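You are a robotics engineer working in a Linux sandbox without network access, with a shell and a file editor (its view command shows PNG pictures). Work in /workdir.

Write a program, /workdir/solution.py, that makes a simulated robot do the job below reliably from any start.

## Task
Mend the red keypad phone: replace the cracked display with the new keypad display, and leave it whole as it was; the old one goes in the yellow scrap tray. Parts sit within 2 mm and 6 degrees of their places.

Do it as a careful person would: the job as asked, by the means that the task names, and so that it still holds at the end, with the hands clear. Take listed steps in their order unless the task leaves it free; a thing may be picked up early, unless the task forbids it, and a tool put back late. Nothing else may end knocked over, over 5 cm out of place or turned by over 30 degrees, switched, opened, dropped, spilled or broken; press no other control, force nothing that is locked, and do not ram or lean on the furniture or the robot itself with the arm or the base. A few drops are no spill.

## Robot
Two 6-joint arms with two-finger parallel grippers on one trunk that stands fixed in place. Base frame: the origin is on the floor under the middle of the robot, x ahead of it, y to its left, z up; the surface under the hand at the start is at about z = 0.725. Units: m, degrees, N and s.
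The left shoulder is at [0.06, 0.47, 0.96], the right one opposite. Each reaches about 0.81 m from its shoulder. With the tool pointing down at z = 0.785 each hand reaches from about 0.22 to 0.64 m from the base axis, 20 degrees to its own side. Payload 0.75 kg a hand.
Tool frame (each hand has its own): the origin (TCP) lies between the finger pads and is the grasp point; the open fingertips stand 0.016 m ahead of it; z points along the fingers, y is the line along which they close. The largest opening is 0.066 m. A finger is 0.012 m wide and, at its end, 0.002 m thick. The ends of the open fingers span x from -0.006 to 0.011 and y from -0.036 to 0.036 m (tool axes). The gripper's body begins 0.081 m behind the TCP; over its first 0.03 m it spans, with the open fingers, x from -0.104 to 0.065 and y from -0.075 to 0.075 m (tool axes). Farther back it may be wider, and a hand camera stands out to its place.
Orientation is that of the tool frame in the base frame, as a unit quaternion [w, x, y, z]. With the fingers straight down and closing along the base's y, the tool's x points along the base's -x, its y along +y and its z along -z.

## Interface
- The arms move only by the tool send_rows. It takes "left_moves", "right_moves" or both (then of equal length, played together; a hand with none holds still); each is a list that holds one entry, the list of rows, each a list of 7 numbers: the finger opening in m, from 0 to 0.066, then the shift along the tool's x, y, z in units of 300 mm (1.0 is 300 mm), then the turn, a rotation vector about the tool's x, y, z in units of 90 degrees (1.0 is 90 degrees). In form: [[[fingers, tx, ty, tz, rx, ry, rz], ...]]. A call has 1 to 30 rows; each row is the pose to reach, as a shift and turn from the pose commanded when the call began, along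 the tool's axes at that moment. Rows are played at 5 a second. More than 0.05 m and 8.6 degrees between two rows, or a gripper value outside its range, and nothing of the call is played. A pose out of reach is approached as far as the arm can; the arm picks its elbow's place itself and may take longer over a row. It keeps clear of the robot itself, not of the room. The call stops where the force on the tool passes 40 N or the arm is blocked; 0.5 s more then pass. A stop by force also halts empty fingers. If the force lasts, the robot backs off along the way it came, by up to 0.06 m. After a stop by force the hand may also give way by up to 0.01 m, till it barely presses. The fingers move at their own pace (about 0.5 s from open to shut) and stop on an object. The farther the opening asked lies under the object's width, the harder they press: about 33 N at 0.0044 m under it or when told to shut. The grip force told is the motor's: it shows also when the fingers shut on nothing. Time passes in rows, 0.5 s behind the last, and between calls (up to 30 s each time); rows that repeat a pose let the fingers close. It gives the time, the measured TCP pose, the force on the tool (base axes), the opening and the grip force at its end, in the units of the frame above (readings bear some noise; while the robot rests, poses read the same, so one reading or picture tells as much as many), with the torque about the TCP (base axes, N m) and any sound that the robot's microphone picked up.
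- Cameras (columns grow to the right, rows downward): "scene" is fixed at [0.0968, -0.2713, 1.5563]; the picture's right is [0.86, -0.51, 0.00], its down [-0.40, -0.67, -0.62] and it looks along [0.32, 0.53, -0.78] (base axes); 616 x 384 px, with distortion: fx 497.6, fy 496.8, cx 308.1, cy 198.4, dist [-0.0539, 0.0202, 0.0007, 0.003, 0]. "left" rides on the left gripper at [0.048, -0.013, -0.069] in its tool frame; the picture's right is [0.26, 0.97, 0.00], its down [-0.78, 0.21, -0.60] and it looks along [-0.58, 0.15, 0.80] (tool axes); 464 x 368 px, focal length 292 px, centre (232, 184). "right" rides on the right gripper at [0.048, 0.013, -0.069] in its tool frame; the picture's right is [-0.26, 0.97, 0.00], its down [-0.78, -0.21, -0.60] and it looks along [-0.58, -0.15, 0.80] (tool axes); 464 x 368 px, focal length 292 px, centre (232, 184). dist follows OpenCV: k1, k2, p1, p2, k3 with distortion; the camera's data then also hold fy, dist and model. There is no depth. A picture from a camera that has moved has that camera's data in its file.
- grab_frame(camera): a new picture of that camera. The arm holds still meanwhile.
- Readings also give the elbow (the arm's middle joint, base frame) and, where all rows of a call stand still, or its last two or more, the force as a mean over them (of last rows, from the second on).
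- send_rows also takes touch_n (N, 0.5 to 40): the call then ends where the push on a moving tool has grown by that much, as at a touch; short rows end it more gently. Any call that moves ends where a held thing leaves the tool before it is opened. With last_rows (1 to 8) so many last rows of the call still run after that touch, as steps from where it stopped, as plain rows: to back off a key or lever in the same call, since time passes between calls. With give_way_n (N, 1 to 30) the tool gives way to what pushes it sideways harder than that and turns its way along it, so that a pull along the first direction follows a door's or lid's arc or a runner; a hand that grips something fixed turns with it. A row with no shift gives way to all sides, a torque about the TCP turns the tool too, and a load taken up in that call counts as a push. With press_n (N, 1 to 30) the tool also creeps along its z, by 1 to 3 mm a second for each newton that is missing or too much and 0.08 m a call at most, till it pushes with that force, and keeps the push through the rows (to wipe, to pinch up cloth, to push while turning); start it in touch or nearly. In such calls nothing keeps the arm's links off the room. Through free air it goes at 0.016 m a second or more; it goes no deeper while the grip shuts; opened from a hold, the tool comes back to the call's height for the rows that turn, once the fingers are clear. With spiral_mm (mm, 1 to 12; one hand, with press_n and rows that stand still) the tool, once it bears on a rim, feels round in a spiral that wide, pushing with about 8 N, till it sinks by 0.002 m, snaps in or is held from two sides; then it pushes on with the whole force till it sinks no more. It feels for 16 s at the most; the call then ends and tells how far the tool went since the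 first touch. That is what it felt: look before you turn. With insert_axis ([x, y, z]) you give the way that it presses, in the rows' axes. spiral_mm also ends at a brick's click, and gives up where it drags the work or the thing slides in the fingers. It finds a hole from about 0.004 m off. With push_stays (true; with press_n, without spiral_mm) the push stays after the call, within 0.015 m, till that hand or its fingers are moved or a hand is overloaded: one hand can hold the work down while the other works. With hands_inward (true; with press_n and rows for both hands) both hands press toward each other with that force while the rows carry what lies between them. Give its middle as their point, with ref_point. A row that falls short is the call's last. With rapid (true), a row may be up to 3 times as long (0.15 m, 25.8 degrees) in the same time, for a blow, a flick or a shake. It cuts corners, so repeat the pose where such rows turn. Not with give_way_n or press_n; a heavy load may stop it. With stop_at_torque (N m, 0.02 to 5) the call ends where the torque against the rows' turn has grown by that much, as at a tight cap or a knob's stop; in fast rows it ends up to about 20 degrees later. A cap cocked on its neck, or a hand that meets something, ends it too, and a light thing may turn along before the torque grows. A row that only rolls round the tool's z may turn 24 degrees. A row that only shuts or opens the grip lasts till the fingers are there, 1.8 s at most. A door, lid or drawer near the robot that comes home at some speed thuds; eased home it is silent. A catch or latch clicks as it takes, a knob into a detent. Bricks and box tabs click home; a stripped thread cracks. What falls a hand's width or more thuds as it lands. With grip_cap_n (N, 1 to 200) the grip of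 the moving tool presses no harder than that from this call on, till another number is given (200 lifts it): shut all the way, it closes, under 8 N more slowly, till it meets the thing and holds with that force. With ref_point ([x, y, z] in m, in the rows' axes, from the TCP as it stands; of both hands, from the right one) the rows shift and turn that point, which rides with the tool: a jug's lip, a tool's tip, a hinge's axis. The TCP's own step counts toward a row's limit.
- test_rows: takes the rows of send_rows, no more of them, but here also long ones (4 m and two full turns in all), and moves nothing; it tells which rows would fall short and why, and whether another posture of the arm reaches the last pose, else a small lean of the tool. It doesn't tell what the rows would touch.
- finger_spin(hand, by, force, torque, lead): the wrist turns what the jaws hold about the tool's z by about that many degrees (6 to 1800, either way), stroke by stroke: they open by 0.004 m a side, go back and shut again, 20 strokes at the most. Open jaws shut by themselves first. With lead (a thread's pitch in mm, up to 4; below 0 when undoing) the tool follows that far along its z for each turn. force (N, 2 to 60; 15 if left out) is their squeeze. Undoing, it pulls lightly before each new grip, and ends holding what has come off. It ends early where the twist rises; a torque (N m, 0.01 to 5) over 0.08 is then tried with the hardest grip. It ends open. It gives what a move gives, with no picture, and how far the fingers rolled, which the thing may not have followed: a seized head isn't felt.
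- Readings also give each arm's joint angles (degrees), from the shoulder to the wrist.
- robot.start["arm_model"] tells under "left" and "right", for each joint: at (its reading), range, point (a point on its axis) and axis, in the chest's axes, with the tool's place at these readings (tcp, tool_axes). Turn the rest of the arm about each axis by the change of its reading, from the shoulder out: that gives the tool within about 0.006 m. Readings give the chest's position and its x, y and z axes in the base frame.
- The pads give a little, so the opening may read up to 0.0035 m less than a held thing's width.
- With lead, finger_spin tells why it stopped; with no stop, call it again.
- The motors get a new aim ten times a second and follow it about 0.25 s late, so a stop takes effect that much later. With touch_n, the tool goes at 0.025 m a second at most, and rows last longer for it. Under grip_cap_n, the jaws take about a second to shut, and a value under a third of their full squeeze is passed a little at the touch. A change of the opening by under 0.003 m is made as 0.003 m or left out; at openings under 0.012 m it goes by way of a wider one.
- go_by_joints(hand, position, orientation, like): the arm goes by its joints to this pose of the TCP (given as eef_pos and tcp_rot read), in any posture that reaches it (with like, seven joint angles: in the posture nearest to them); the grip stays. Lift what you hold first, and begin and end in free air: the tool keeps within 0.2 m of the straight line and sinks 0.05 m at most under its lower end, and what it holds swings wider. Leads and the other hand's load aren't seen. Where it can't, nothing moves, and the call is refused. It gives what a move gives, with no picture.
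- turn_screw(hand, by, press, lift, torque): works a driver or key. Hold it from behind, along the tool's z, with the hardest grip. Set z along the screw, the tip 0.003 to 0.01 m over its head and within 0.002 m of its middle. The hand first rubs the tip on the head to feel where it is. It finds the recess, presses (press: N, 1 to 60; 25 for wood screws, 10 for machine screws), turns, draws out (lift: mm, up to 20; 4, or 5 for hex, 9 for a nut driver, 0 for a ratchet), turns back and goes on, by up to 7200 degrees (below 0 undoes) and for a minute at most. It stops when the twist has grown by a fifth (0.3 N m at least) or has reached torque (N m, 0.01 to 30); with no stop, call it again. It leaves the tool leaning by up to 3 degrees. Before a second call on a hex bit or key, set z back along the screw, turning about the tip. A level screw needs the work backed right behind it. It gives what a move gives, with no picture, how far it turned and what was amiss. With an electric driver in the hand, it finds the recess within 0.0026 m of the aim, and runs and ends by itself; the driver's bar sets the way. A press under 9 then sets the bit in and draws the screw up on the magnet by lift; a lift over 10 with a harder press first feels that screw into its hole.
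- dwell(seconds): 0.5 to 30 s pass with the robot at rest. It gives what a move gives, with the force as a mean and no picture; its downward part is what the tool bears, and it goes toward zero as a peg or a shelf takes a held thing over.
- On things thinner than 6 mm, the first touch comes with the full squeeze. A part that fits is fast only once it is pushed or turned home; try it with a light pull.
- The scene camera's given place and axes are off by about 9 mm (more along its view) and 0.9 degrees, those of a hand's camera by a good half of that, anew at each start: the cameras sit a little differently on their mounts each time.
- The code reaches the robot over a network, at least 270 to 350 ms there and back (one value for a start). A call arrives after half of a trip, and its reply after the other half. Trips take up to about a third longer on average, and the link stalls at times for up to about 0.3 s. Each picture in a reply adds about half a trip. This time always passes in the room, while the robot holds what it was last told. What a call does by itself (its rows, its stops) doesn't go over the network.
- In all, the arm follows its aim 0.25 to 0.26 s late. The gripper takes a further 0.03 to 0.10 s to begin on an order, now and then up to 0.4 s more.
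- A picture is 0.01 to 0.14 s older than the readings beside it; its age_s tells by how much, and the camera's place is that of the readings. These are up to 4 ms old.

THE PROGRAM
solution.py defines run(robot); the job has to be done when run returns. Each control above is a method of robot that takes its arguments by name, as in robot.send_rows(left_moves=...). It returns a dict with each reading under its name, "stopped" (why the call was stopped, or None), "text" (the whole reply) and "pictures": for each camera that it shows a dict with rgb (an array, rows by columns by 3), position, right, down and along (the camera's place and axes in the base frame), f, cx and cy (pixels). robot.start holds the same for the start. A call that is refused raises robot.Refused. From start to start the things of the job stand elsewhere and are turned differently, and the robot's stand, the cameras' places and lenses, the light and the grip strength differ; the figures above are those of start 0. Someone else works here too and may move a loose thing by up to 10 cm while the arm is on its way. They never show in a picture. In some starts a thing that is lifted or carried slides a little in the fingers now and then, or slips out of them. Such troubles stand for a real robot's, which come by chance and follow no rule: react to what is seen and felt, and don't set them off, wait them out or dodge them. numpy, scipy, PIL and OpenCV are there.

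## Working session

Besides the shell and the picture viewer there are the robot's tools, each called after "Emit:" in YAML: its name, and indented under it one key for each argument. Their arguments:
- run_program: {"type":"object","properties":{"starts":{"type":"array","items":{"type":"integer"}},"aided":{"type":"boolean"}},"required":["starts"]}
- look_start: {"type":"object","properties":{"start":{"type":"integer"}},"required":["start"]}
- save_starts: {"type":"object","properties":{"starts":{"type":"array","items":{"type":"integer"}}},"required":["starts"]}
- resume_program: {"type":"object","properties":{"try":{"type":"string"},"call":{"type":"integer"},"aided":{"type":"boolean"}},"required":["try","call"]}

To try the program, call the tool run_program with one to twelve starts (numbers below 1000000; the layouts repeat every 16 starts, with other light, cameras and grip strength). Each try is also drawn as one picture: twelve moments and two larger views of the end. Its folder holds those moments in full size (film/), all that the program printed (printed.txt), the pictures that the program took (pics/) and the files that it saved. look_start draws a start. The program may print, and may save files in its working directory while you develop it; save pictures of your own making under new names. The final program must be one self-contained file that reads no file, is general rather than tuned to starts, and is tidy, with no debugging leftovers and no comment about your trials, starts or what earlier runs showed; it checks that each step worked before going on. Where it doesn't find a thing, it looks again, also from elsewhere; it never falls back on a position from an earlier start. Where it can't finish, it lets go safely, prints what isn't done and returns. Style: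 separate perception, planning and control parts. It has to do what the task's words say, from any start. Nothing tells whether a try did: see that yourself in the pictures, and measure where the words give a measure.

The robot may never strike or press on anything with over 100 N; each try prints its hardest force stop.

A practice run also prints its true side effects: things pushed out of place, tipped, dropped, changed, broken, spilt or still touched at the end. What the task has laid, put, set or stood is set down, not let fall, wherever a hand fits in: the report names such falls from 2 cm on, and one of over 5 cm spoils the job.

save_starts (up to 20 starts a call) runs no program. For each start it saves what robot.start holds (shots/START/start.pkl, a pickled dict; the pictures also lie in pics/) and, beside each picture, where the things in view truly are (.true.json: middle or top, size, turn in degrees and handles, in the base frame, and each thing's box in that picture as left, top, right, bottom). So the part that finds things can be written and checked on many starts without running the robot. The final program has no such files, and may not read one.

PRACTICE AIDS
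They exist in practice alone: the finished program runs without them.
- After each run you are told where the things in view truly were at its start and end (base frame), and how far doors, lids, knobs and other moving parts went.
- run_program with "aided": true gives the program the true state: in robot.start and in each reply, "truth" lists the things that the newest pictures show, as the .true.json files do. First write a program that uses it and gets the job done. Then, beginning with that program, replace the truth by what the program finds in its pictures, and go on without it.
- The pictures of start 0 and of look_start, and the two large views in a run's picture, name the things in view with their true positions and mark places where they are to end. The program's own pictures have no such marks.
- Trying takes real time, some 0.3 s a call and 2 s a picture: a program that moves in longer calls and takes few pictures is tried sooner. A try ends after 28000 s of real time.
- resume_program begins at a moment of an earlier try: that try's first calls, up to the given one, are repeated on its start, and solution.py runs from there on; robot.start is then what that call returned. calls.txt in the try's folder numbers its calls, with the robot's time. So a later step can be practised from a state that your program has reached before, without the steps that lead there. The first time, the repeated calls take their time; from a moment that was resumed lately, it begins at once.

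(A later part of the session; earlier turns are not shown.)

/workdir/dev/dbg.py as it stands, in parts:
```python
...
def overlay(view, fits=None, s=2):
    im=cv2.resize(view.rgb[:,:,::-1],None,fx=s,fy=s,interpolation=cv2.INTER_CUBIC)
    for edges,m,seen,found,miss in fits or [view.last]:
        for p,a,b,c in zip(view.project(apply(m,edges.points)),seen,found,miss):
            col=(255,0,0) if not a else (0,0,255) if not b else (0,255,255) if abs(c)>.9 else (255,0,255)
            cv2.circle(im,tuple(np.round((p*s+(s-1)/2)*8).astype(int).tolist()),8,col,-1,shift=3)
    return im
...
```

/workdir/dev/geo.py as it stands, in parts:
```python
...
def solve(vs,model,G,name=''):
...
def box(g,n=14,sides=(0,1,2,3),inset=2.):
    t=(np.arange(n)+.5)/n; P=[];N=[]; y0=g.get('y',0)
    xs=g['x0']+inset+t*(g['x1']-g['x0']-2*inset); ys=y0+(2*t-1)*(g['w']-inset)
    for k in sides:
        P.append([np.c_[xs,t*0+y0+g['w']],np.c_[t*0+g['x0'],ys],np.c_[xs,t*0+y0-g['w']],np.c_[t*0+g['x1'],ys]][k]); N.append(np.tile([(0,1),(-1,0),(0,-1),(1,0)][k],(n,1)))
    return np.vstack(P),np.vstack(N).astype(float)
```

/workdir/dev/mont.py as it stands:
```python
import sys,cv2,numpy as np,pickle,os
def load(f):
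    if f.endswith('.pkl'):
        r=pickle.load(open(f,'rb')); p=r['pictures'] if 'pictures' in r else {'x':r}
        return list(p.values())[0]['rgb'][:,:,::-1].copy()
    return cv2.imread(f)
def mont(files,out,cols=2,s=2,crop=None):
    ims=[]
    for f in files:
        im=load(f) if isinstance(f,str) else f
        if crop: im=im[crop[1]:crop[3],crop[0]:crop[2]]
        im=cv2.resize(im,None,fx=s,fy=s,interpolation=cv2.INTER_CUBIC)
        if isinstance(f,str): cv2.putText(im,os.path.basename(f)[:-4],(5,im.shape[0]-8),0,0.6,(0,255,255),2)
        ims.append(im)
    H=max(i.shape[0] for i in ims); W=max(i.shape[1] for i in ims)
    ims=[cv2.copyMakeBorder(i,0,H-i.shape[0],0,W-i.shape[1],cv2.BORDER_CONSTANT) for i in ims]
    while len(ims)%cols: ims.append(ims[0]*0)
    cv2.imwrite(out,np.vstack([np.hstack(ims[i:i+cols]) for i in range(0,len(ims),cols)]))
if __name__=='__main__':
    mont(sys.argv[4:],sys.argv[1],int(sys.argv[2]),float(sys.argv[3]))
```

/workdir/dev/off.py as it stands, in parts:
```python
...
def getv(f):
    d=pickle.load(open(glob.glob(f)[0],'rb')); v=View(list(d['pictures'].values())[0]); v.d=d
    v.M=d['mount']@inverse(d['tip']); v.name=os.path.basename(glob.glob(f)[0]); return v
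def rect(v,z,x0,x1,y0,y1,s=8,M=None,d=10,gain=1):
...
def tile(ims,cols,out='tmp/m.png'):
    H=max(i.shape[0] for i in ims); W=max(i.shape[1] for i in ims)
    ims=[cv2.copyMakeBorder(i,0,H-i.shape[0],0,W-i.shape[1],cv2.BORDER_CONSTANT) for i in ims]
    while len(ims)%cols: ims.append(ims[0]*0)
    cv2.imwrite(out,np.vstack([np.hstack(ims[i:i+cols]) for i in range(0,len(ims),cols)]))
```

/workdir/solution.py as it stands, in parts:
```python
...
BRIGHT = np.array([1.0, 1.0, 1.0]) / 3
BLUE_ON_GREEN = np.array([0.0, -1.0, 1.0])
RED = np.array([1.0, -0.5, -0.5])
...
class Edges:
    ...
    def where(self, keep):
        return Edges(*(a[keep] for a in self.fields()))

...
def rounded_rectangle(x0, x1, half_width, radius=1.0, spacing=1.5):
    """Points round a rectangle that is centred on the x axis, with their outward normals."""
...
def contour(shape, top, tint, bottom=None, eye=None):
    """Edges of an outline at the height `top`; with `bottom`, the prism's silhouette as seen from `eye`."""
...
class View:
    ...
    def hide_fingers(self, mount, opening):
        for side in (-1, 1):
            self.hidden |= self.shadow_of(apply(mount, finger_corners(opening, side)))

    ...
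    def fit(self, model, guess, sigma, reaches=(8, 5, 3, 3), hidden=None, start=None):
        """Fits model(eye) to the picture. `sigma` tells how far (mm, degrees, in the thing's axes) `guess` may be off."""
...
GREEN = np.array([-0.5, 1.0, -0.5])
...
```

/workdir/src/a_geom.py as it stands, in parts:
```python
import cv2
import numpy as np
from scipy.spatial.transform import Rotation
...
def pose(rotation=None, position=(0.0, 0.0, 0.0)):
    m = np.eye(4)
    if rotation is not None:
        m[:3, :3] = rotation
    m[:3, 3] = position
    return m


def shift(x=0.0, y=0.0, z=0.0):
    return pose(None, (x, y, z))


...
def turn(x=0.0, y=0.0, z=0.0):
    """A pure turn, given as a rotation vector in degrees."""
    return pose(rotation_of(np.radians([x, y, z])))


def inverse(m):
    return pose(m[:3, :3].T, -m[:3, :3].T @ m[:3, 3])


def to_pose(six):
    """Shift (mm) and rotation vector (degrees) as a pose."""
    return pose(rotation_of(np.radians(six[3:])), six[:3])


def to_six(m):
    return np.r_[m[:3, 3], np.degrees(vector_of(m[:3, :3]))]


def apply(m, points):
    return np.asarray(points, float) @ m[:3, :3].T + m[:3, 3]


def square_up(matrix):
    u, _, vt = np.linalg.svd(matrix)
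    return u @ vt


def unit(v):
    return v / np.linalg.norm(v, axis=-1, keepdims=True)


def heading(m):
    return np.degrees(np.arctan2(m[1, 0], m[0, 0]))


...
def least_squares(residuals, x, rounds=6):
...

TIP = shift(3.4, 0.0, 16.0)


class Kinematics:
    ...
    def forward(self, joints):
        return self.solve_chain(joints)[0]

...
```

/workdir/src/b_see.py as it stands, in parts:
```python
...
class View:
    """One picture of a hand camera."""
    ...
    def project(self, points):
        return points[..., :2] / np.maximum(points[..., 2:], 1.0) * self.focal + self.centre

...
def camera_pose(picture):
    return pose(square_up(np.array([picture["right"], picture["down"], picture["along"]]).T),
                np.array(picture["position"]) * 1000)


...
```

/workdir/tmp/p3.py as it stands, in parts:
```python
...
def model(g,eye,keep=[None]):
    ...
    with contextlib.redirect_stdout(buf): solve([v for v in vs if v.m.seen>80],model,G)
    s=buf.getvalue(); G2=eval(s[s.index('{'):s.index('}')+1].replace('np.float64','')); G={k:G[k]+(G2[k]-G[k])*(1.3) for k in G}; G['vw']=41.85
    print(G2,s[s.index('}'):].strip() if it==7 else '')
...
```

View /workdir/tmp/m.png

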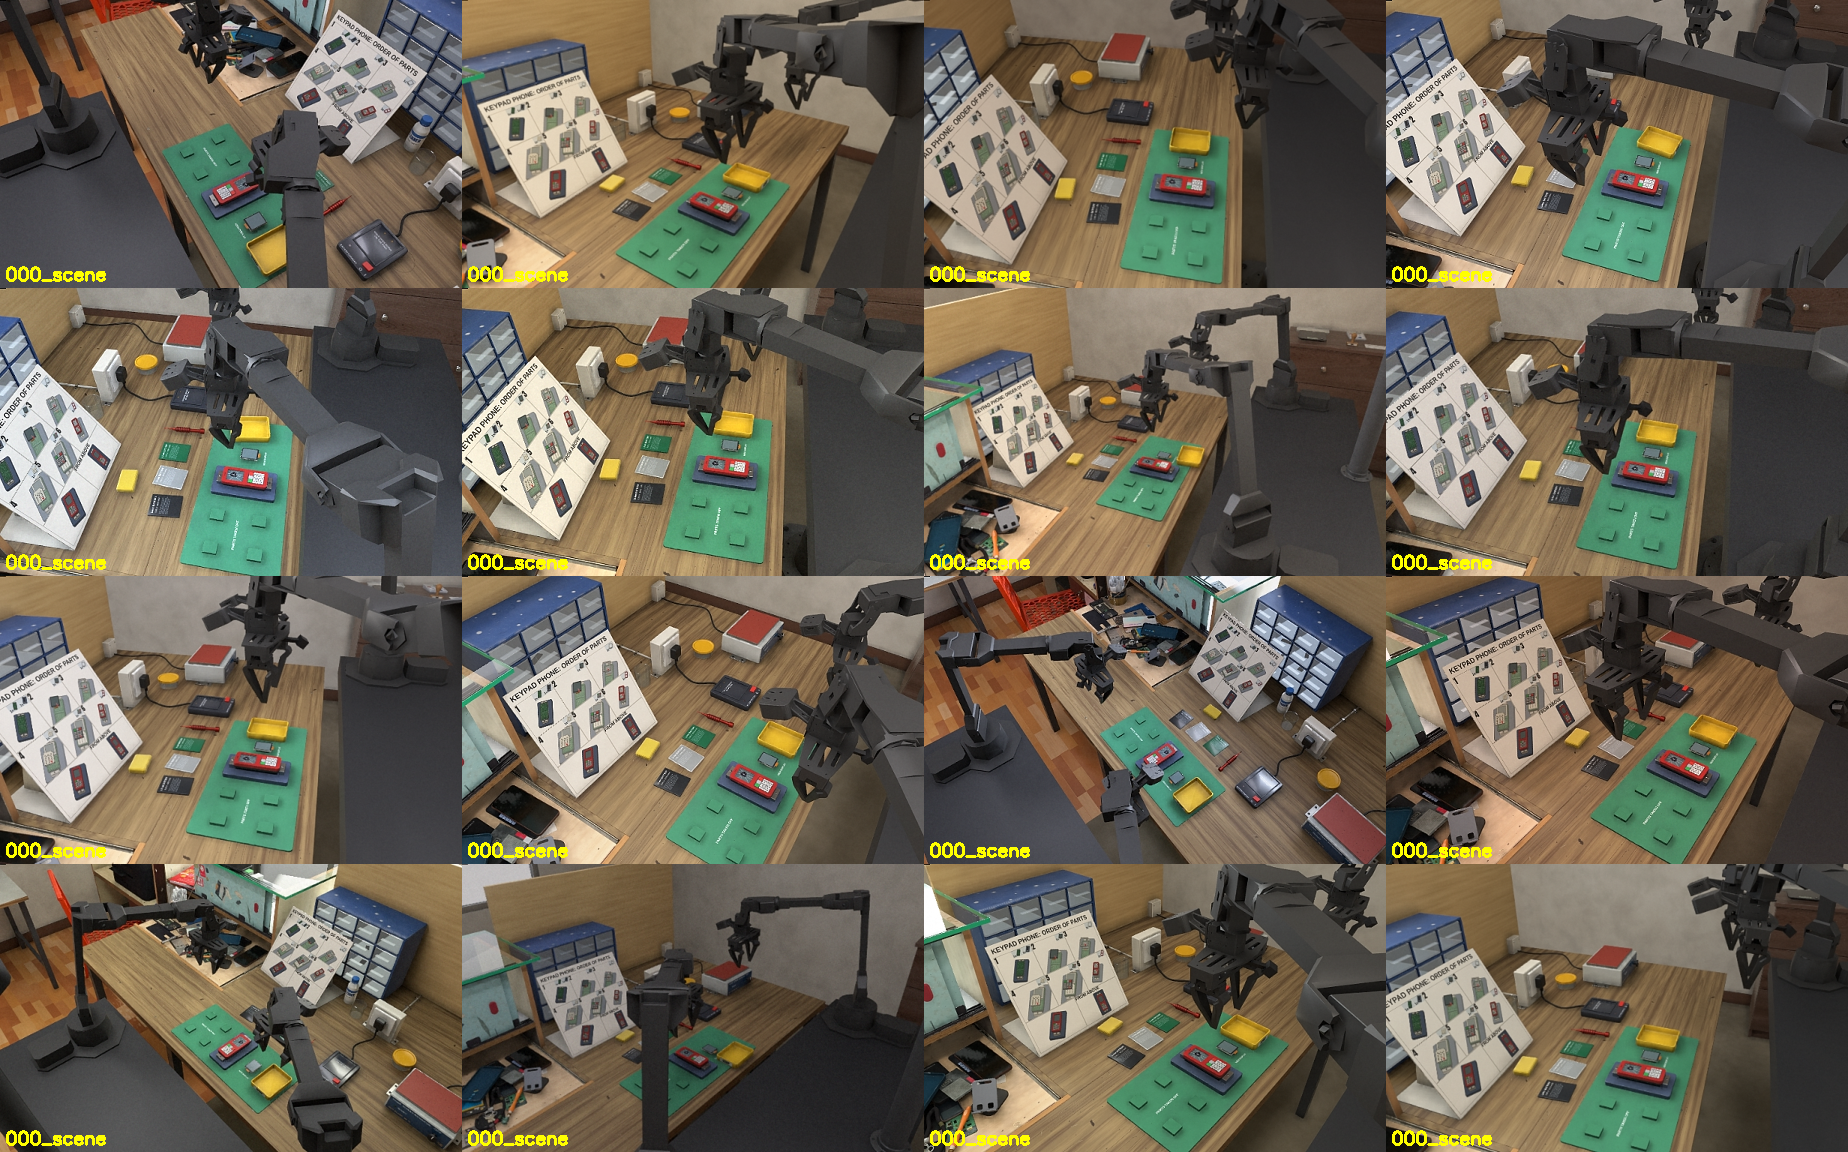

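```bash
cd /workdir && cat > tmp/c1.py <<'EOF'
exec(open('/workdir/dev/off.py').read())
import json
out={}
for i in range(16):
    s=pickle.load(open(f'shots/{i}/start.pkl','rb')); 
    T=json.load(open(glob.glob(f'shots/{i}/pics/*scene.true.json')[0])); T=T if isinstance(T,list) else T['things']
    c=np.array([t for t in T if t['name']=='phone vice'][0]['centre'])*1000; c[2]=729
    for cam in ('scene','left','right'):
        p=s['pictures'][cam]; M=inverse(camera_pose(p))@shift(*c); v=View(p)
        g=np.array([(x,y,z) for x in np.arange(-110,110,3.) for y in np.arange(-230,230,3.) for z in (12,)])
        P=apply(M,g); uv=v.project(P); ok=(P[:,2]>0)&(uv>3).all(1)&(uv<np.array(v.rgb.shape[1::-1])-4).all(1)
        if ok.sum()<500: continue
        px=v.image[uv[ok,1].astype(int),uv[ok,0].astype(int)]+3; ch=px/px.sum(1,keepdims=True); r,gg,b=ch.T; gp=g[ok]; near=(abs(gp[:,1])<70)
        for n,m in (('mat',gg-np.maximum(r,b)>.03),('red',(r>.5)&(gg<.28)&near),('vice',(b-np.maximum(r,gg)>.015)&near&(px.sum(1)>120)),('tray',(b<.17)&(gg>.33)&(r>.42)&(gp[:,1]<-60))):
            if m.sum()>40: out.setdefault(n,[]).append(np.r_[np.median(ch[m],0),np.median(px[m].mean(1))])
for n,a in out.items():
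    a=np.array(a); print(n,len(a),'min',a.min(0).round(3).tolist(),'med',np.median(a,0).round(3).tolist(),'max',a.max(0).round(3).tolist())
    r,g,b,_=a.T; print('   g-max',(g-np.maximum(r,b)).min(),'b-max',(b-np.maximum(r,g)).min(),'g-b',(g-b).min())
EOF
python3 tmp/c1.py; python3 dev/mont.py tmp/m.png 4 0.9 $(for i in 0 1 2 4 5 6 8 9 10 12 13 15; do ls shots/$i/pics/*left.png; done)
```

```text
mat 47 min [0.2160000056028366, 0.4129999876022339, 0.31299999356269836, 74.86799621582031] med [0.23499999940395355, 0.43299999833106995, 0.3310000002384186, 115.72100067138672] max [0.25099998712539673, 0.4410000145435333, 0.35899999737739563, 141.9969940185547]
   g-max 0.060706496 b-max -0.12622106 g-b 0.060706496
red 37 min [0.531000018119812, 0.19099999964237213, 0.17900000512599945, 53.66999816894531] med [0.5839999914169312, 0.20800000429153442, 0.2029999941587448, 102.18000030517578] max [0.6259999871253967, 0.2329999953508377, 0.24699999392032623, 124.9749984741211]
   g-max -0.4339041 b-max -0.44729647 g-b -0.026258394
vice 45 min [0.25999999046325684, 0.3160000145435333, 0.3630000054836273, 52.25] med [0.2849999964237213, 0.32100000977516174, 0.39100000262260437, 91.46600341796875] max [0.3089999854564667, 0.328000009059906, 0.41999998688697815, 170.80099487304688]
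   g-max -0.102110445 b-max 0.035930157 g-b -0.102110445
tray 32 min [0.46000000834465027, 0.37400001287460327, 0.09099999815225601, 81.66600036621094] med [0.48399999737739563, 0.3889999985694885, 0.1289999932050705, 141.4739990234375] max [0.5230000019073486, 0.4050000011920929, 0.16300000250339508, 182.33799743652344]
   g-max -0.13708186 b-max -0.43151194 g-b 0.211636
```

View /workdir/tmp/m.png

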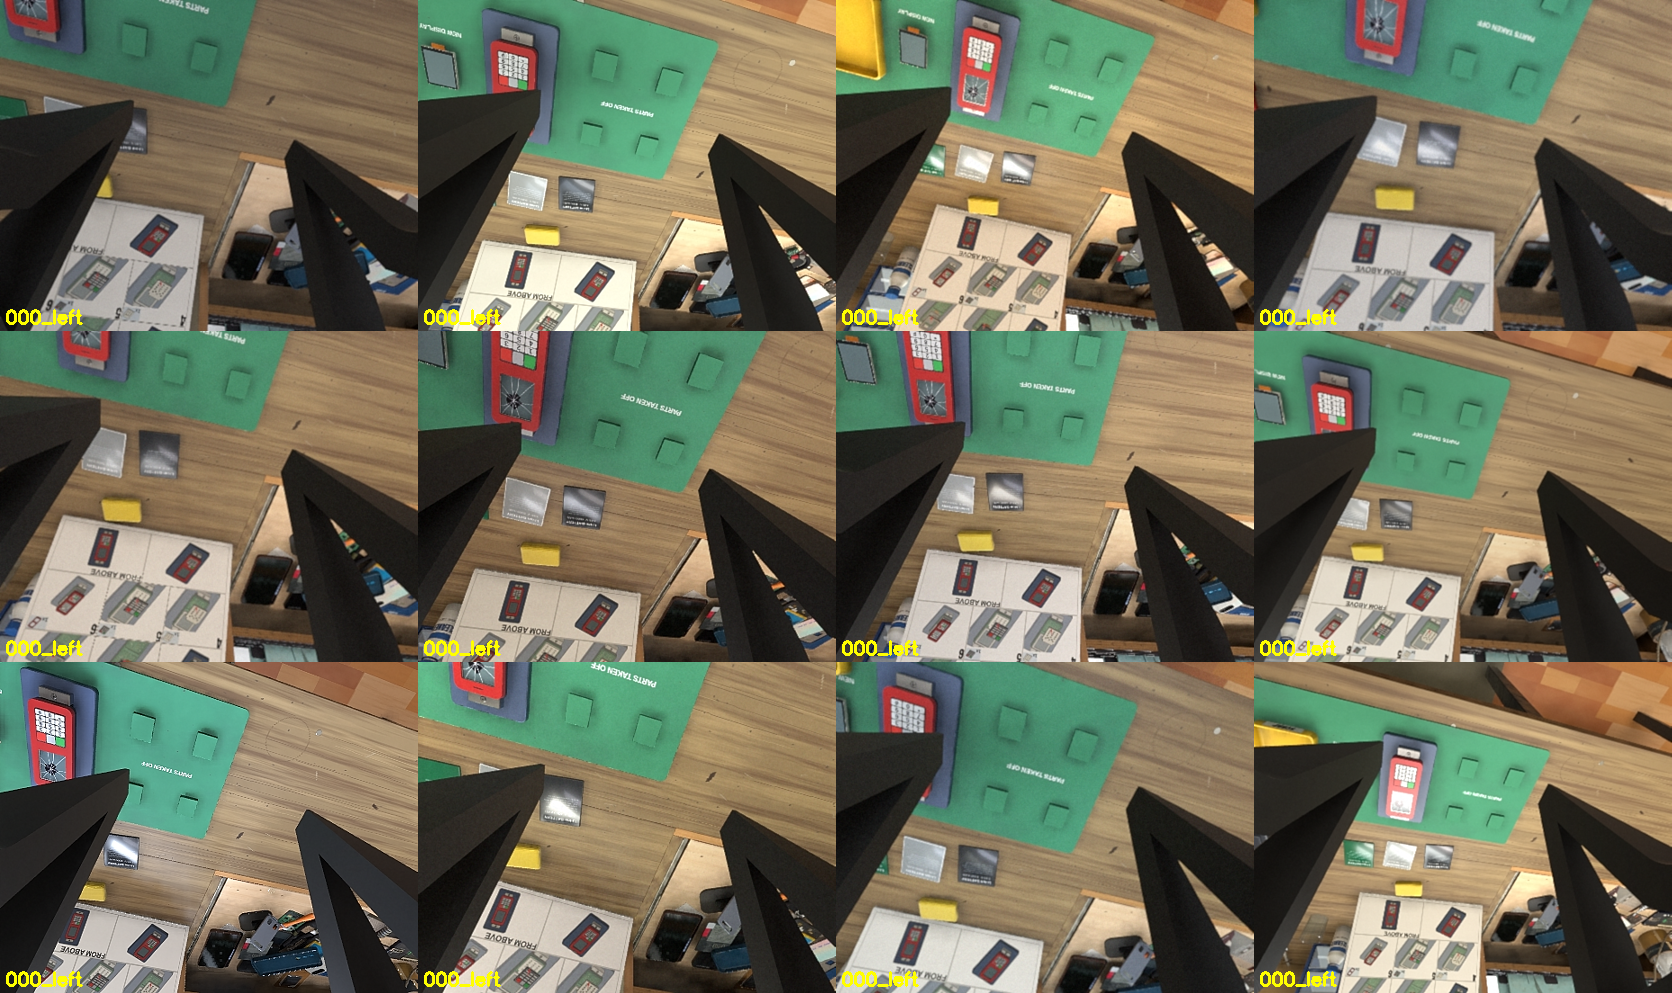

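```bash
cd /workdir && mkdir -p old && cp -r src old/src1 && cp solution.py old/ && cat > tmp/p4.py <<'EOF'
exec(open('/workdir/dev/geo.py').read())
WARM=np.array([1.,0,-1.])
def clear_of(points,eye,lo,hi):
    d=eye-points; a=(np.array(lo)-points)/(d+1e-9); b=(np.array(hi)-points)/(d+1e-9)
    return np.maximum(np.minimum(a,b).max(1),0)>np.maximum(a,b).min(1)
def bench(eye):
    V=contour(rounded_rectangle(-79.88,79.88,41.87,6.3,2.),11.45,BLUE_ON_GREEN,0.,eye)
    V=V.where(clear_of(V.points,eye,(-58,-26,19),(58,26,36))&clear_of(V.points,eye,(-70,-19,12),(70,19,25)))
    B=contour(rounded_rectangle(-55.55,55.55,23.85,7.,2.),27.05,GREEN,20.,eye); B=B.where((np.abs(B.points[:,1])>18)&clear_of(B.points,eye,(-52,-21,28),(50,21,34)))
    J=contour(rounded_rectangle(-68.4,68.4,17.,1.,1.5),23.35,WARM); J=J.where((np.abs(J.points[:,0])>58)&(((eye-J.points)*J.outward).sum(1)<0)&clear_of(J.points,eye,(-56.5,-25,19),(56.5,25,29)))
    return V+B+J
def vw(pats):
    out=[]
    for p in pats:
        for f in sorted(glob.glob(p)):
            v=getv(f); v.hide_fingers(v.d['mount'],v.d['opening']); m=v.fit(bench,v.M,(2,2,2,1,1,1),(8,5,3,3)); v.M=m.pose
            if m.share>.85 and m.seen>110: out.append(v)
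    print(len(out)); return out
nk=vw(['runs/016_start3/v11[2-9]*.pkl','runs/016_start3/v12[0-4]*.pkl'])
nb=vw(['runs/016_start3/v13[3-9]*.pkl','runs/016_start3/v14*.pkl','runs/017_start3/v20[1-3]*.pkl'])
op=vw(['runs/012_start3/v03*.pkl','runs/016_start3/v10[1-3]*.pkl'])
def M(tint,sides=(0,1,2,3),bottom=None,inset=2.):
    return lambda g,eye: contour(box(g,14,sides,inset),g['z'],tint,bottom,eye)
solve(nk,M(RED,(0,2,3),29.),dict(x0=-1.75,x1=49.8,w=20.8,z=32.65),'bezel outer')
solve(nk,M(-RED),dict(x0=4,x1=45,w=16,z=32.65),'bezel window')
solve(nk,M(RED,(0,1,2),None,1.),dict(x0=-7,x1=-2,w=10,z=29.8),'bezel tab')
solve(nb,M(RED,(0,1,2,3),28.35),dict(x0=1,x1=47,w=18,z=32),'display outer')
solve(nb,M(BRIGHT),dict(x0=4.6,x1=44.5,w=15.8,z=32.1),'screen')
solve(nb,M(RED,(0,1,2),None,.8),dict(x0=-4,x1=.5,w=7,z=29.35),'tab')
solve(op,M(RED,(0,1,2),28.35),dict(x0=-51,x1=-5,w=19,z=33.5),'keypad outer')
solve(op,M(RED),dict(x0=-19.75,x1=-9.14,w=5.05,y=-10.7,z=36),'red key')
solve(op,M(GREEN),dict(x0=-19.75,x1=-9.14,w=5.05,y=10.7,z=36),'green key')
solve(op,M(BRIGHT,(0,1,2)),dict(x0=-46.3,x1=-22,w=15.7,z=36.2),'white keys')
solve(op,M(BRIGHT,(3,)),dict(x0=-46.3,x1=-2.8,w=15,z=31.7),'tongue')
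solve(op,M(-BRIGHT,(3,)),dict(x0=-46.3,x1=-5,w=15,z=33.5),'keypad far')
tile([rect(v,33,-58,10,-26,26,9) for v in op[:4]],4)
EOF
python3 tmp/p4.py 2>&1 | sed 's/np.float64//g'
```

```text
9
10
11
bezel outer {'x0': (-1.72), 'x1': (49.85), 'w': (20.79), 'z': (32.71)} sd [3.   0.01 0.01 0.05] med 0.14 found 1.00
bezel window {'x0': (4.36), 'x1': (44.89), 'w': (15.9), 'z': (32.14)} sd [0.01 0.01 0.01 0.04] med 0.15 found 1.00
bezel tab {'x0': (-6.87), 'x1': (-1.53), 'w': (10.14), 'z': (29.57)} sd [0.02 3.   0.01 0.05] med 0.15 found 0.92
display outer {'x0': (0.66), 'x1': (47.26), 'w': (18.23), 'z': (31.4)} sd [0.02 0.02 0.01 0.05] med 0.17 found 0.78
screen {'x0': (4.59), 'x1': (44.66), 'w': (15.87), 'z': (31.74)} sd [0.01 0.01 0.01 0.04] med 0.08 found 0.93
tab {'x0': (-4.09), 'x1': (0.14), 'w': (7.01), 'z': (28.8)} sd [0.02 3.   0.01 0.04] med 0.08 found 0.90
keypad outer {'x0': (-50.58), 'x1': (-5.99), 'w': (19.01), 'z': (32.98)} sd [0.03 3.   0.01 0.05] med 0.13 found 0.92
red key {'x0': (-19.74), 'x1': (-9.17), 'w': (5.05), 'y': (-10.67), 'z': (36.01)} sd [0.01 0.01 0.01 0.01 0.04] med 0.11 found 1.00
green key {'x0': (-19.78), 'x1': (-9.16), 'w': (5.03), 'y': (10.74), 'z': (35.86)} sd [0.01 0.01 0.01 0.01 0.04] med 0.12 found 1.00
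white keys {'x0': (-46.32), 'x1': (-21.97), 'w': (15.7), 'z': (36.1)} sd [0.03 3.   0.01 0.05] med 0.22 found 1.00
tongue {'x0': (-46.3), 'x1': (-2.71), 'w': (15.09), 'z': (31.45)} sd [3.   0.01 3.   0.08] med 0.25 found 1.00
keypad far {'x0': (-46.3), 'x1': (-4.59), 'w': (14.84), 'z': (31.33)} sd [3.   0.01 3.   0.08] med 0.11 found 1.00
```

View /workdir/tmp/m.png

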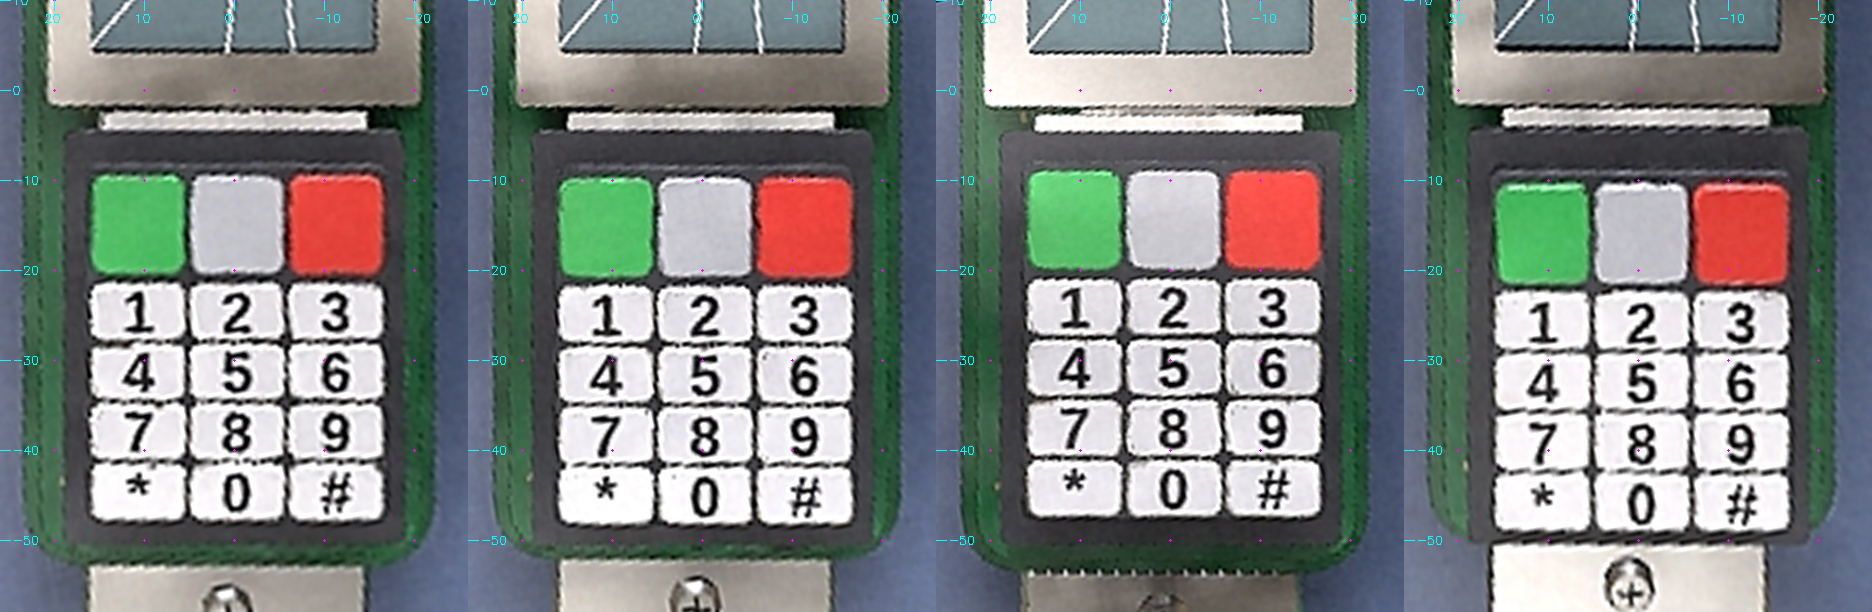

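```bash
cd /workdir && cat > src/b_see.py <<'EOF'


# -------------------------------------------------------------- perception

BRIGHT = np.array([1.0, 1.0, 1.0]) / 3
RED = np.array([1.0, -0.5, -0.5])
GREEN = np.array([-0.5, 1.0, -0.5])
YELLOW = np.array([0.6, 0.2, -0.8])
BLUE_ON_GREEN = np.array([0.0, -1.0, 1.0])
STEEL_ON_BLUE = np.array([1.0, 0.0, -1.0])


class Edges:
    """Sample points of a thing's edges. Across each, toward the inside, the colour rises along `tint`."""

    def __init__(self, points, along, outward, tint):
        self.points = np.array(points, float)
        self.along, self.outward, self.tint = (
            np.array(np.broadcast_to(a, self.points.shape), float) for a in (along, outward, tint))

    def __add__(self, other):
        return Edges(*(np.vstack([a, b]) for a, b in zip(self.fields(), other.fields())))

    def fields(self):
        return self.points, self.along, self.outward, self.tint

    def where(self, keep):
        return Edges(*(a[keep] for a in self.fields()))

    def moved(self, m):
        r = m[:3, :3].T
        return Edges(apply(m, self.points), self.along @ r, self.outward @ r, self.tint)

    def faces(self, eye):
        return ((eye - self.points) * self.outward).sum(1) > 0

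    def silhouette(self, eye, bottom):
        """The outline of an upright prism with this top: walls that face the eye show their foot."""
        points = self.points.copy()
        points[self.faces(eye), 2] = bottom
        return Edges(points, self.along, self.outward, self.tint)

    def not_behind(self, eye, low, high):
        """The edges that a box from `low` to `high` leaves in sight."""
        a, b = ((np.array(corner) - self.points) / (eye - self.points + 1e-9) for corner in (low, high))
        return self.where(np.maximum(np.minimum(a, b).max(1), 0) > np.maximum(a, b).min(1))


def rectangle(x0, x1, half_width, z, tint, y=0.0, radius=1.5, spacing=1.3, sides=(0, 1, 2, 3)):
    """Edges of a level rectangle with round corners; its sides are numbered left, near, right, far."""
    corners = np.array([(x1 - radius, half_width - radius), (x0 + radius, half_width - radius),
                        (x0 + radius, radius - half_width), (x1 - radius, radius - half_width)]) + (0, y)
    points, angles = [], []
    for k in sides:
        side = corners[(k + 1) % 4] - corners[k]
        arc = int(radius * np.pi / 2 / spacing) if radius > 2 else 0
        count = max(2, int(np.linalg.norm(side) / spacing))
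        points += [corners[k]] * arc + [corners[k] + side * (i + 0.5) / count for i in range(count)]
        angles += [k + (i + 0.5) / arc for i in range(arc)] + [k + 1] * count
    angles = np.array(angles) * np.pi / 2
    outward = np.c_[np.cos(angles), np.sin(angles), np.zeros(len(angles))]
    return Edges(np.c_[points, np.full(len(points), z)] + radius * outward, np.cross((0, 0, 1), outward), outward, tint)


def block(x0, x1, half_width, z0, z1):
    return np.array([(x, y, z) for z in (z0, z1) for x in (x0, x1) for y in (-half_width, half_width)], float)


def finger_edges(opening):
    edges = None
    back = np.linspace(2, 34, 24)[:, None]
    for side in (-1, 1):
        y = side * (opening / 2 - 0.1)
        far, near = np.array([-0.357, side * 0.1, -1]), np.array([0.207, side * 0.427, -1])
        end = np.linspace(-3.4, 3.4, 10)[:, None] * (1, 0, 0) + (0, y, 0)
        finger = (Edges(end, (1, 0, 0), (0, 0, 1), -BRIGHT)
                  + Edges((-FINGER_HALF, y, 0) + back * far, far, (-1, 0, 0), -BRIGHT)
                  + Edges((FINGER_HALF, y + side * FINGER_THICK, 0) + back * near, near, (1, 0, 0), -BRIGHT))
        edges = finger if edges is None else edges + finger
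    return edges


def finger_corners(opening, side, length):
    """Corners of one finger from its end to `length` behind it."""
    return np.array([(x + slope * t, side * (opening / 2 + depth + flare * t), -t)
                     for t in (0, length) for x, slope in ((-FINGER_HALF, -0.36), (FINGER_HALF, 0.21))
                     for depth, flare in ((0, 0.1), (FINGER_THICK, 0.43))])


class Match:
    """A fitted pose (thing to camera), and how much of the thing's outline bears it out."""

    def __init__(self, found, seen, share, whole):
        self.pose, self.seen, self.share, self.whole = found, seen, share, whole

    def good(self):
        return self.seen >= 50 and self.share >= 0.6


class View:
    """One picture."""

    def __init__(self, picture):
        self.image = cv2.GaussianBlur(picture["rgb"].astype(np.float32), (0, 0), 0.7)
        self.focal = picture["f"]
        self.centre = np.array([picture["cx"], picture["cy"]]) - 0.5
        self.barrel = picture["dist"][0] if "dist" in picture else 0.0
        self.camera = pose(square_up(np.array([picture["right"], picture["down"], picture["along"]]).T),
                           np.array(picture["position"]) * 1000)
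        self.hidden = np.ones(self.image.shape[:2], np.uint8)
        self.hidden[3:-3, 3:-3] = 0

    def project(self, points):
        flat = points[..., :2] / np.maximum(points[..., 2:], 1.0)
        return flat * (1 + self.barrel * np.minimum((flat ** 2).sum(-1, keepdims=True), 1)) * self.focal + self.centre

    @staticmethod
    def sample(image, pixels, kind=cv2.INTER_LINEAR):
        grid = np.clip(pixels.reshape(len(pixels), -1, 2), -9, 9999).astype(np.float32)
        values = cv2.remap(image, grid, None, kind, borderMode=cv2.BORDER_REPLICATE)
        return values.reshape(pixels.shape[:-1] + image.shape[2:])

    def shadow_of(self, points, margin=3):
        mask = np.zeros_like(self.hidden)
        hull = cv2.convexHull(np.clip(self.project(points), -4000, 4000).round().astype(np.int32))
        cv2.fillConvexPoly(mask, hull, 1)
        return cv2.dilate(mask, np.ones((2 * margin + 1, 2 * margin + 1)))

    def hide_fingers(self, mount, opening):
        for side in (-1, 1):
            self.hidden |= self.shadow_of(apply(mount, finger_corners(opening, side, 55)))

    def normals(self, edges):
        """Pixels of edges given in the camera's frame, and their outward normals in the picture."""
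        pixels = self.project(edges.points)
        along = unit(self.project(edges.points + 0.1 * edges.along) - pixels)
        normals = along[:, ::-1] * (1, -1)
        outward = self.project(edges.points + 0.1 * edges.outward) - pixels
        return pixels, normals * np.where((normals * outward).sum(1) < 0, -1, 1)[:, None]

    def search(self, edges, reach, hidden, weakest=5.0):
        """For each edge point: where the picture's edge lies, if one is found within `reach` pixels."""
        pixels, normals = self.normals(edges)
        spots = np.arange(-reach - 1, reach + 1.01, 0.25)
        lines = pixels[:, None] + spots[:, None] * normals[:, None]
        profile = (self.sample(self.image, lines) * edges.tint[:, None]).sum(2)
        blocked = self.sample(hidden, lines[:, 4:-4], cv2.INTER_NEAREST) > 0
        spots, drop = spots[4:-4], np.where(blocked, 0, profile[:, :-8] - profile[:, 8:])
        best = (drop * (1 - 0.4 * (spots / reach) ** 2)).argmax(1)
        peak = drop[np.arange(len(drop)), best]
        weight = np.clip(drop - 0.7 * peak[:, None], 0, None) * (np.abs(spots - spots[best][:, None]) < 2)
        offset = (weight * spots).sum(1) / (weight.sum(1) + 1e-9)
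        middle = len(spots) // 2
        seen = ~blocked[:, max(middle - 6, 0):middle + 7].any(1)
        found = seen & (peak > weakest) & (best > 0) & (best < len(spots) - 1)
        return pixels + offset[:, None] * normals, normals, seen, found

    def fit(self, model, guess, sigma, reaches=(8, 5, 3, 3), hidden=None, start=None):
        """Fits the edges model(eye). `sigma` tells how far (mm, degrees, in the thing's axes) `guess` may be off."""
        hidden = self.hidden if hidden is None else self.hidden | hidden
        m = guess if start is None else start
        prior = np.diag(1 / np.array(sigma, float) ** 2)
        for reach in reaches:
            edges = model(inverse(m)[:3, 3])
            targets, normals, seen, found = self.search(edges.moved(m), reach, hidden)
            scale = max(0.45, reach / 6)
            for _ in range(5):
                points = apply(m, edges.points)
                miss = ((self.project(points) - targets) * normals).sum(1)
                depth = np.maximum(points[:, 2:], 1.0)
                slope = np.c_[normals, -(normals * points[:, :2] / depth).sum(1)] * self.focal / depth @ m[:3, :3]
                jac = np.c_[slope, np.radians(np.cross(edges.points, slope))]
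                weight = found / (1 + (miss / scale) ** 2) / (3 * scale) ** 2
                info = jac.T @ (jac * weight[:, None]) + prior
                m = m @ to_pose(-np.linalg.solve(info, jac.T @ (weight * miss) + prior @ to_six(inverse(guess) @ m)))
        good = int((found & (np.abs(miss) < 1.0)).sum())
        self.fits = getattr(self, "fits", []) + [(edges, m, seen, found, miss)]  #DEV
        self.spread = np.sqrt(np.diag(np.linalg.inv(info)))  #DEV
        return Match(m, good, good / max(seen.sum(), 1), good / len(seen))

    def scan(self, model, guess, spans, spacing, width=2.0):
        """The shift of `guess` (along the thing's axes) at which its edges stand out best, to about `width` pixels."""
        axes = [np.arange(-int(s / spacing), int(s / spacing) + 1) * spacing for s in spans]
        shifts = np.stack(np.meshgrid(*axes, indexing="ij"), -1).reshape(-1, 3)
        edges = model(inverse(guess)[:3, 3]).moved(guess)
        image = cv2.GaussianBlur(self.image, (0, 0), width * 0.7)
        step = width * self.normals(edges)[1]
        pixels = self.project(edges.points + (shifts @ guess[:3, :3].T)[:, None])
        drop = ((self.sample(image, pixels - step) - self.sample(image, pixels + step)) * edges.tint).sum(2)
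        scores = (np.tanh(drop / 25) * (self.sample(self.hidden, pixels, cv2.INTER_NEAREST) == 0)).mean(1)
        return guess @ shift(*shifts[scores.argmax()])

    def sweep(self, model, frame, span, cell, count=4):
        """Likely poses, with their scores, of a thing that lies turned any way within `span` of the origin of `frame`."""
        size, border = 2 * int(span / cell) + 1, int(100 / cell)
        axis = (np.arange(size + 2 * border) - size // 2 - border) * cell
        grid = np.stack(np.meshgrid(axis, axis, [0.0], indexing="ij"), -1)[:, :, 0]
        blurred = cv2.GaussianBlur(self.image, (0, 0), 0.5 * cell * self.focal / np.linalg.norm(frame[:3, 3]))
        blurred[self.hidden > 0] = np.nan

        @functools.lru_cache(None)
        def plan(z, tint):
            return self.sample(blurred, self.project(apply(frame, grid + (0, 0, z)))) @ np.float32(tint) / 20

        def beside(point, tint):
            i, j = np.round(point[:2] / cell).astype(int) + border
            return plan(2 * round(point[2] / 2), tuple(tint))[i:i + size, j:j + size]

        yaws = np.arange(0, 360, 6)
        scores = np.zeros((len(yaws), size, size), np.float32)
        for score, yaw in zip(scores, yaws):
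            edges = model(inverse(frame @ turn(z=yaw))[:3, 3]).moved(turn(z=yaw))
            edges = edges.where(np.linspace(0, len(edges.points) - 1, 70).astype(int))
            for point, out, tint in zip(edges.points, 1.2 * cell * edges.outward, edges.tint):
                drop = beside(point - out, tint) - beside(point + out, tint)
                score += np.where(np.isnan(drop), 0, np.clip(drop, -1, 1)) / 70
        likely = []
        for _ in range(count):
            k, i, j = np.unravel_index(scores.argmax(), scores.shape)
            likely.append((frame @ shift(axis[i + border], axis[j + border]) @ turn(z=yaws[k]), scores[k, i, j]))
            scores[np.arange(k - 5, k + 6) % len(yaws), max(i - 5, 0):i + 6, max(j - 5, 0):j + 6] = -1
        return likely

    def colours(self, points):
        """The colours at those of the points (camera frame) that are in sight."""
        pixels = self.project(points)
        return self.sample(self.image, pixels)[self.sample(self.hidden, pixels, cv2.INTER_NEAREST) == 0]


def find_mount(view, nominal, opening):
    """Pose of the fingertips in the camera's frame, from the fingers' own outline."""
    edges = finger_edges(opening)
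    start = view.scan(lambda eye: edges, nominal, (14, 12, 16), 1.5, 3.0)
    return view.fit(lambda eye: edges, nominal, (6, 6, 8, 0.4, 0.4, 0.4), (10, 6, 4, 3, 3), start=start)


class Bearings:
    """Where the fingertips truly are on the bench (origin: on the mat under the phone's middle).

    The joints read wrong by nearly constant angles. These and the bench's place are fitted
    to all sightings of the vice; what the last sighting leaves over is carried along.
    """

    def __init__(self, kin, bench):
        self.kin, self.first = kin, bench
        self.values = np.zeros(12)
        self.bench = bench
        self.sightings = []

    def add(self, joints, tip):
        self.sightings = [s for s in self.sightings if np.abs(s[0] - joints).max() > 3][-14:] + [(joints, tip)]
        loose = np.array([1.2, 1.0, 1.0, 1.0, 3.0, 3.0, 20, 20, 6, 0.4, 0.4, 4])

        def residuals(x):
            into = inverse(self.first @ to_pose(x[6:]))
            misses = [to_six(inverse(t) @ into @ self.kin.forward(q + x[:6])) / (0.8, 0.8, 0.8, 0.2, 0.2, 0.2)
                      for q, t in self.sightings]
            return np.r_[np.concatenate(misses), x / loose]

        self.values = least_squares(residuals, self.values, 3)
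        self.bench = self.kin.forward(joints + self.values[:6]) @ inverse(tip)

    def tip(self, joints):
        return inverse(self.bench) @ self.kin.forward(joints + self.values[:6])

    def joints_for(self, tip, near):
        return self.kin.joints_for(self.bench @ tip, near + self.values[:6]) - self.values[:6]
EOF
cat > src/b_parts.py <<'EOF'


# The shapes of the things, in mm. Those of the phone's parts are given as they sit on the bench.

VICE = rectangle(-79.88, 79.88, 41.87, 11.45, BLUE_ON_GREEN, radius=6.3, spacing=2.0)
JAWS = rectangle(-68.4, 68.4, 17.0, 23.35, STEEL_ON_BLUE, radius=1.0)
BODY = rectangle(-55.55, 55.55, 23.85, 27.05, GREEN, radius=7.0, spacing=2.0)


def bench_edges(eye, closed=False):
    """The vice with the phone's body in it; a cover on the phone hides the body."""
    vice = VICE.silhouette(eye, 0.0).not_behind(eye, (-58, -26, 19), (58, 26, 36))
    jaws = JAWS.where((np.abs(JAWS.points[:, 0]) > 58) & ~JAWS.faces(eye))
    edges = (vice.not_behind(eye, (-70, -19, 12), (70, 19, 25))
             + jaws.not_behind(eye, (-56.5, -25, 19), (56.5, 25, 36 if closed else 29)))
    if closed:
        return edges
    body = BODY.where(np.abs(BODY.points[:, 1]) > 18).silhouette(eye, 20.0)
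    return edges + body.not_behind(eye, (-52, -21, 28), (50, 21, 34))


class Thing:
    """A loose thing: an upright outline with marks on top. Its own frame lies under its middle."""

    def __init__(self, name, middle, bottom, size, outline, marks):
        self.name, self.size = name, np.array(size, float)
        self.seat = shift(middle, 0.0, bottom)
        self.outline, self.marks = outline.moved(inverse(self.seat)), marks.moved(inverse(self.seat))
        self.corners = block(-size[0] / 2, size[0] / 2, size[1] / 2, 0.0, size[2])

    def edges(self, eye):
        return self.outline.silhouette(eye, 0.0) + self.marks


class Part(Thing):
    """A part of the phone.

    The fingers' lowest corner grips it `foot` above its underside. It goes into a pocket (`slide` 1)
    or over a step (-1) that is `depth` high. One that snaps home is pressed at `rails` to either side.
    """

    def __init__(self, *shape, foot, slide, depth, tilt, rails=None):
        super().__init__(*shape)
        self.foot, self.slide, self.depth, self.tilt, self.rails = foot, slide, depth, tilt, rails


def display(name):
    marks = (rectangle(4.6, 44.65, 15.87, 31.75, BRIGHT)
             + rectangle(-4.1, 0.5, 7.0, 28.8, RED, radius=0.8, spacing=0.8, sides=(0, 1, 2)))
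    outline = rectangle(0.9, 47.1, 18.1, 31.6, RED, spacing=2.0)
    return Part(name, 24.0, 26.9, (46, 36, 4.9), outline.where(off_tab(outline, 8)), marks,
                foot=1.9, slide=1, depth=1.45, tilt=3.0)


def bezel():
    marks = (rectangle(4.36, 44.9, 15.9, 32.2, -RED)
             + rectangle(-6.9, -2.0, 10.1, 29.6, RED, radius=0.8, spacing=0.8, sides=(0, 1, 2)))
    outline = rectangle(-1.75, 49.85, 20.8, 32.7, RED)
    return Part("bezel", 24.0, 29.0, (51.6, 41.6, 3.7), outline.where(off_tab(outline, 11)), marks,
                foot=0.7, slide=-1, depth=2.8, tilt=3.0, rails=18.4)


def keys():
    marks = (rectangle(-19.75, -9.17, 5.05, 36.0, RED, y=-10.7) + rectangle(-19.75, -9.17, 5.05, 35.9, GREEN, y=10.7)
             + rectangle(-46.3, -22.0, 15.7, 36.1, BRIGHT, sides=(0, 1, 2)))
    outline = rectangle(-50.6, -6.0, 19.0, 33.0, RED, sides=(0, 1, 2))
    return Part("keypad with the key board", -29.5, 26.9, (43, 38, 9.1), outline, marks,
                foot=1.8, slide=1, depth=1.45, tilt=3.0)


def cover():
    marks = (rectangle(3.7, 45.1, 16.4, 35.2, -RED, radius=2.0, spacing=1.8)
             + rectangle(-47.3, -7.6, 16.9, 35.2, -RED, radius=2.0, spacing=1.8))
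    outline = rectangle(-55.8, 55.8, 23.9, 35.2, RED, radius=7.2, spacing=1.8)
    return Part("cover", 0.0, 27.0, (111.8, 48, 8.2), outline, marks,
                foot=2.0, slide=-1, depth=1.35, tilt=2.0, rails=20.3)


def off_tab(outline, half_width):
    """Which points of an outline lie clear of a tab at its near end."""
    return (outline.outward[:, 0] > -0.5) | (np.abs(outline.points[:, 1]) > half_width)


COVER, KEYS, BEZEL = cover(), keys(), bezel()
OLD_DISPLAY, NEW_DISPLAY = display("cracked display"), display("new display")
TRAY_RIM = rectangle(-55, 55, 42.5, 22.0, YELLOW, radius=8.0, spacing=2.5)
TRAY = Thing("scrap tray", 0.0, 0.0, (110, 85, 22), TRAY_RIM, TRAY_RIM.where(slice(0)))


def phone_edges(eye):
    """The closed phone in its vice."""
    return bench_edges(eye, closed=True) + COVER.edges(eye - COVER.seat[:3, 3]).moved(COVER.seat)
EOF
python3 - <<'EOF'
s=open('/workdir/src/a_geom.py').read()
s=s.replace("import cv2\n","import functools\nimport itertools\n\nimport cv2\n",1)
s=s.replace("TIP = shift(3.4, 0.0, 16.0)\n","TIP = shift(3.4, 0.0, 16.0)\nFINGER_HALF, FINGER_THICK = 4.86, 2.25\n")
s=s.replace("return v / np.linalg.norm(v, axis=-1, keepdims=True)","return v / (np.linalg.norm(v, axis=-1, keepdims=True) + 1e-12)")
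open('/workdir/src/a_geom.py','w').write(s)
s=open('/workdir/dev/dbg.py').read()
s=s.replace("fits or [view.last]","fits or view.fits[-1:]")
open('/workdir/dev/dbg.py','w').write(s)
EOF
cat > tmp/s1.py <<'EOF'
exec(open('/workdir/dev/off.py').read())
import json
for i in range(16):
    s=pickle.load(open(f'shots/{i}/start.pkl','rb')); 
    T=json.load(open(glob.glob(f'shots/{i}/pics/*scene.true.json')[0])); T=T if isinstance(T,list) else T['things']
    c=np.array([t for t in T if t['name']=='phone vice'][0]['centre'])*1000; c[2]=729
    v=View(s['pictures']['scene']); t0=time.time()
    L=v.sweep(phone_edges,inverse(v.camera)@shift(450,50,728),300,4.)
    print(i,'%.1fs'%(time.time()-t0),*['%s %4d %.2f |'%(((v.camera@p)[:2,3]-c[:2]).round(),heading(v.camera@p),sc) for p,sc in L])
EOF
python3 tmp/s1.py
```

```text
0 0.3s [ -8. -12.] -180 0.80 | [ -4. -12.]    0 0.78 | [ 20. -12.]    0 0.50 | [-52.  -8.]    0 0.47 |
1 0.2s [  8. -20.]    0 0.99 | [  4. -20.] -179 0.97 | [-44. -16.]  -12 0.51 | [ 52. -24.]  174 0.51 |
2 0.3s [-16.   2.]  180 0.99 | [-16.   2.]    0 0.99 | [-20.  14.] -144 0.45 | [-68.   6.]  -12 0.45 |
3 0.2s [12.  8.]    0 0.99 | [12.  8.]  180 0.99 | [64.  4.]  180 0.46 | [64.  4.]    0 0.46 |
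4 0.2s [18. 26.]  180 1.00 | [22. 26.]    0 1.00 | [10. 42.]   35 0.48 | [-38.  26.]  180 0.48 |
5 0.2s [ -4. -14.]    0 1.00 | [ -4. -14.] -180 1.00 | [-12.   2.] -138 0.49 | [-60. -10.]  174 0.48 |
6 0.2s [34. -8.]    0 0.97 | [30. -8.]  180 0.94 | [26.  4.] -144 0.50 | [78. -8.]  180 0.49 |
7 0.2s [-4.  8.]    0 1.00 | [-8.  8.]  180 0.99 | [40.  8.] -174 0.52 | [44.  4.]    0 0.51 |
8 0.3s [ 4. -4.]    0 1.00 | [ 0. -4.]  180 0.97 | [-4. 12.] -144 0.50 | [ -8. -20.]  144 0.46 |
9 0.3s [12.  4.]    0 0.99 | [12.  4.]  179 0.99 | [64. -0.]    0 0.49 | [36.  4.]    0 0.48 |
10 0.2s [14.  2.]    0 0.86 | [14.  2.]  179 0.85 | [62.  2.]    0 0.52 | [62.  2.]  179 0.50 |
11 0.2s [  6. -30.]    0 0.96 | [  2. -26.] -180 0.94 | [-50. -26.]  -12 0.52 | [ 54. -30.] -180 0.50 |
12 0.2s [6. 4.]    0 0.96 | [2. 4.]  180 0.92 | [54.  4.]    0 0.53 | [-42.   4.]    6 0.53 |
13 0.2s [-14.   8.]    0 0.88 | [-14.   8.]  180 0.88 | [38.  4.]  -12 0.48 | [34.  8.]  180 0.47 |
14 0.2s [8. 0.]    0 0.99 | [8. 0.]  179 0.98 | [56.  0.] -174 0.51 | [-40.   0.]    0 0.51 |
15 0.2s [-8.  8.] -180 1.00 | [-4.  8.]    0 1.00 | [44.  4.]    0 0.48 | [-12.  20.] -144 0.47 |
```

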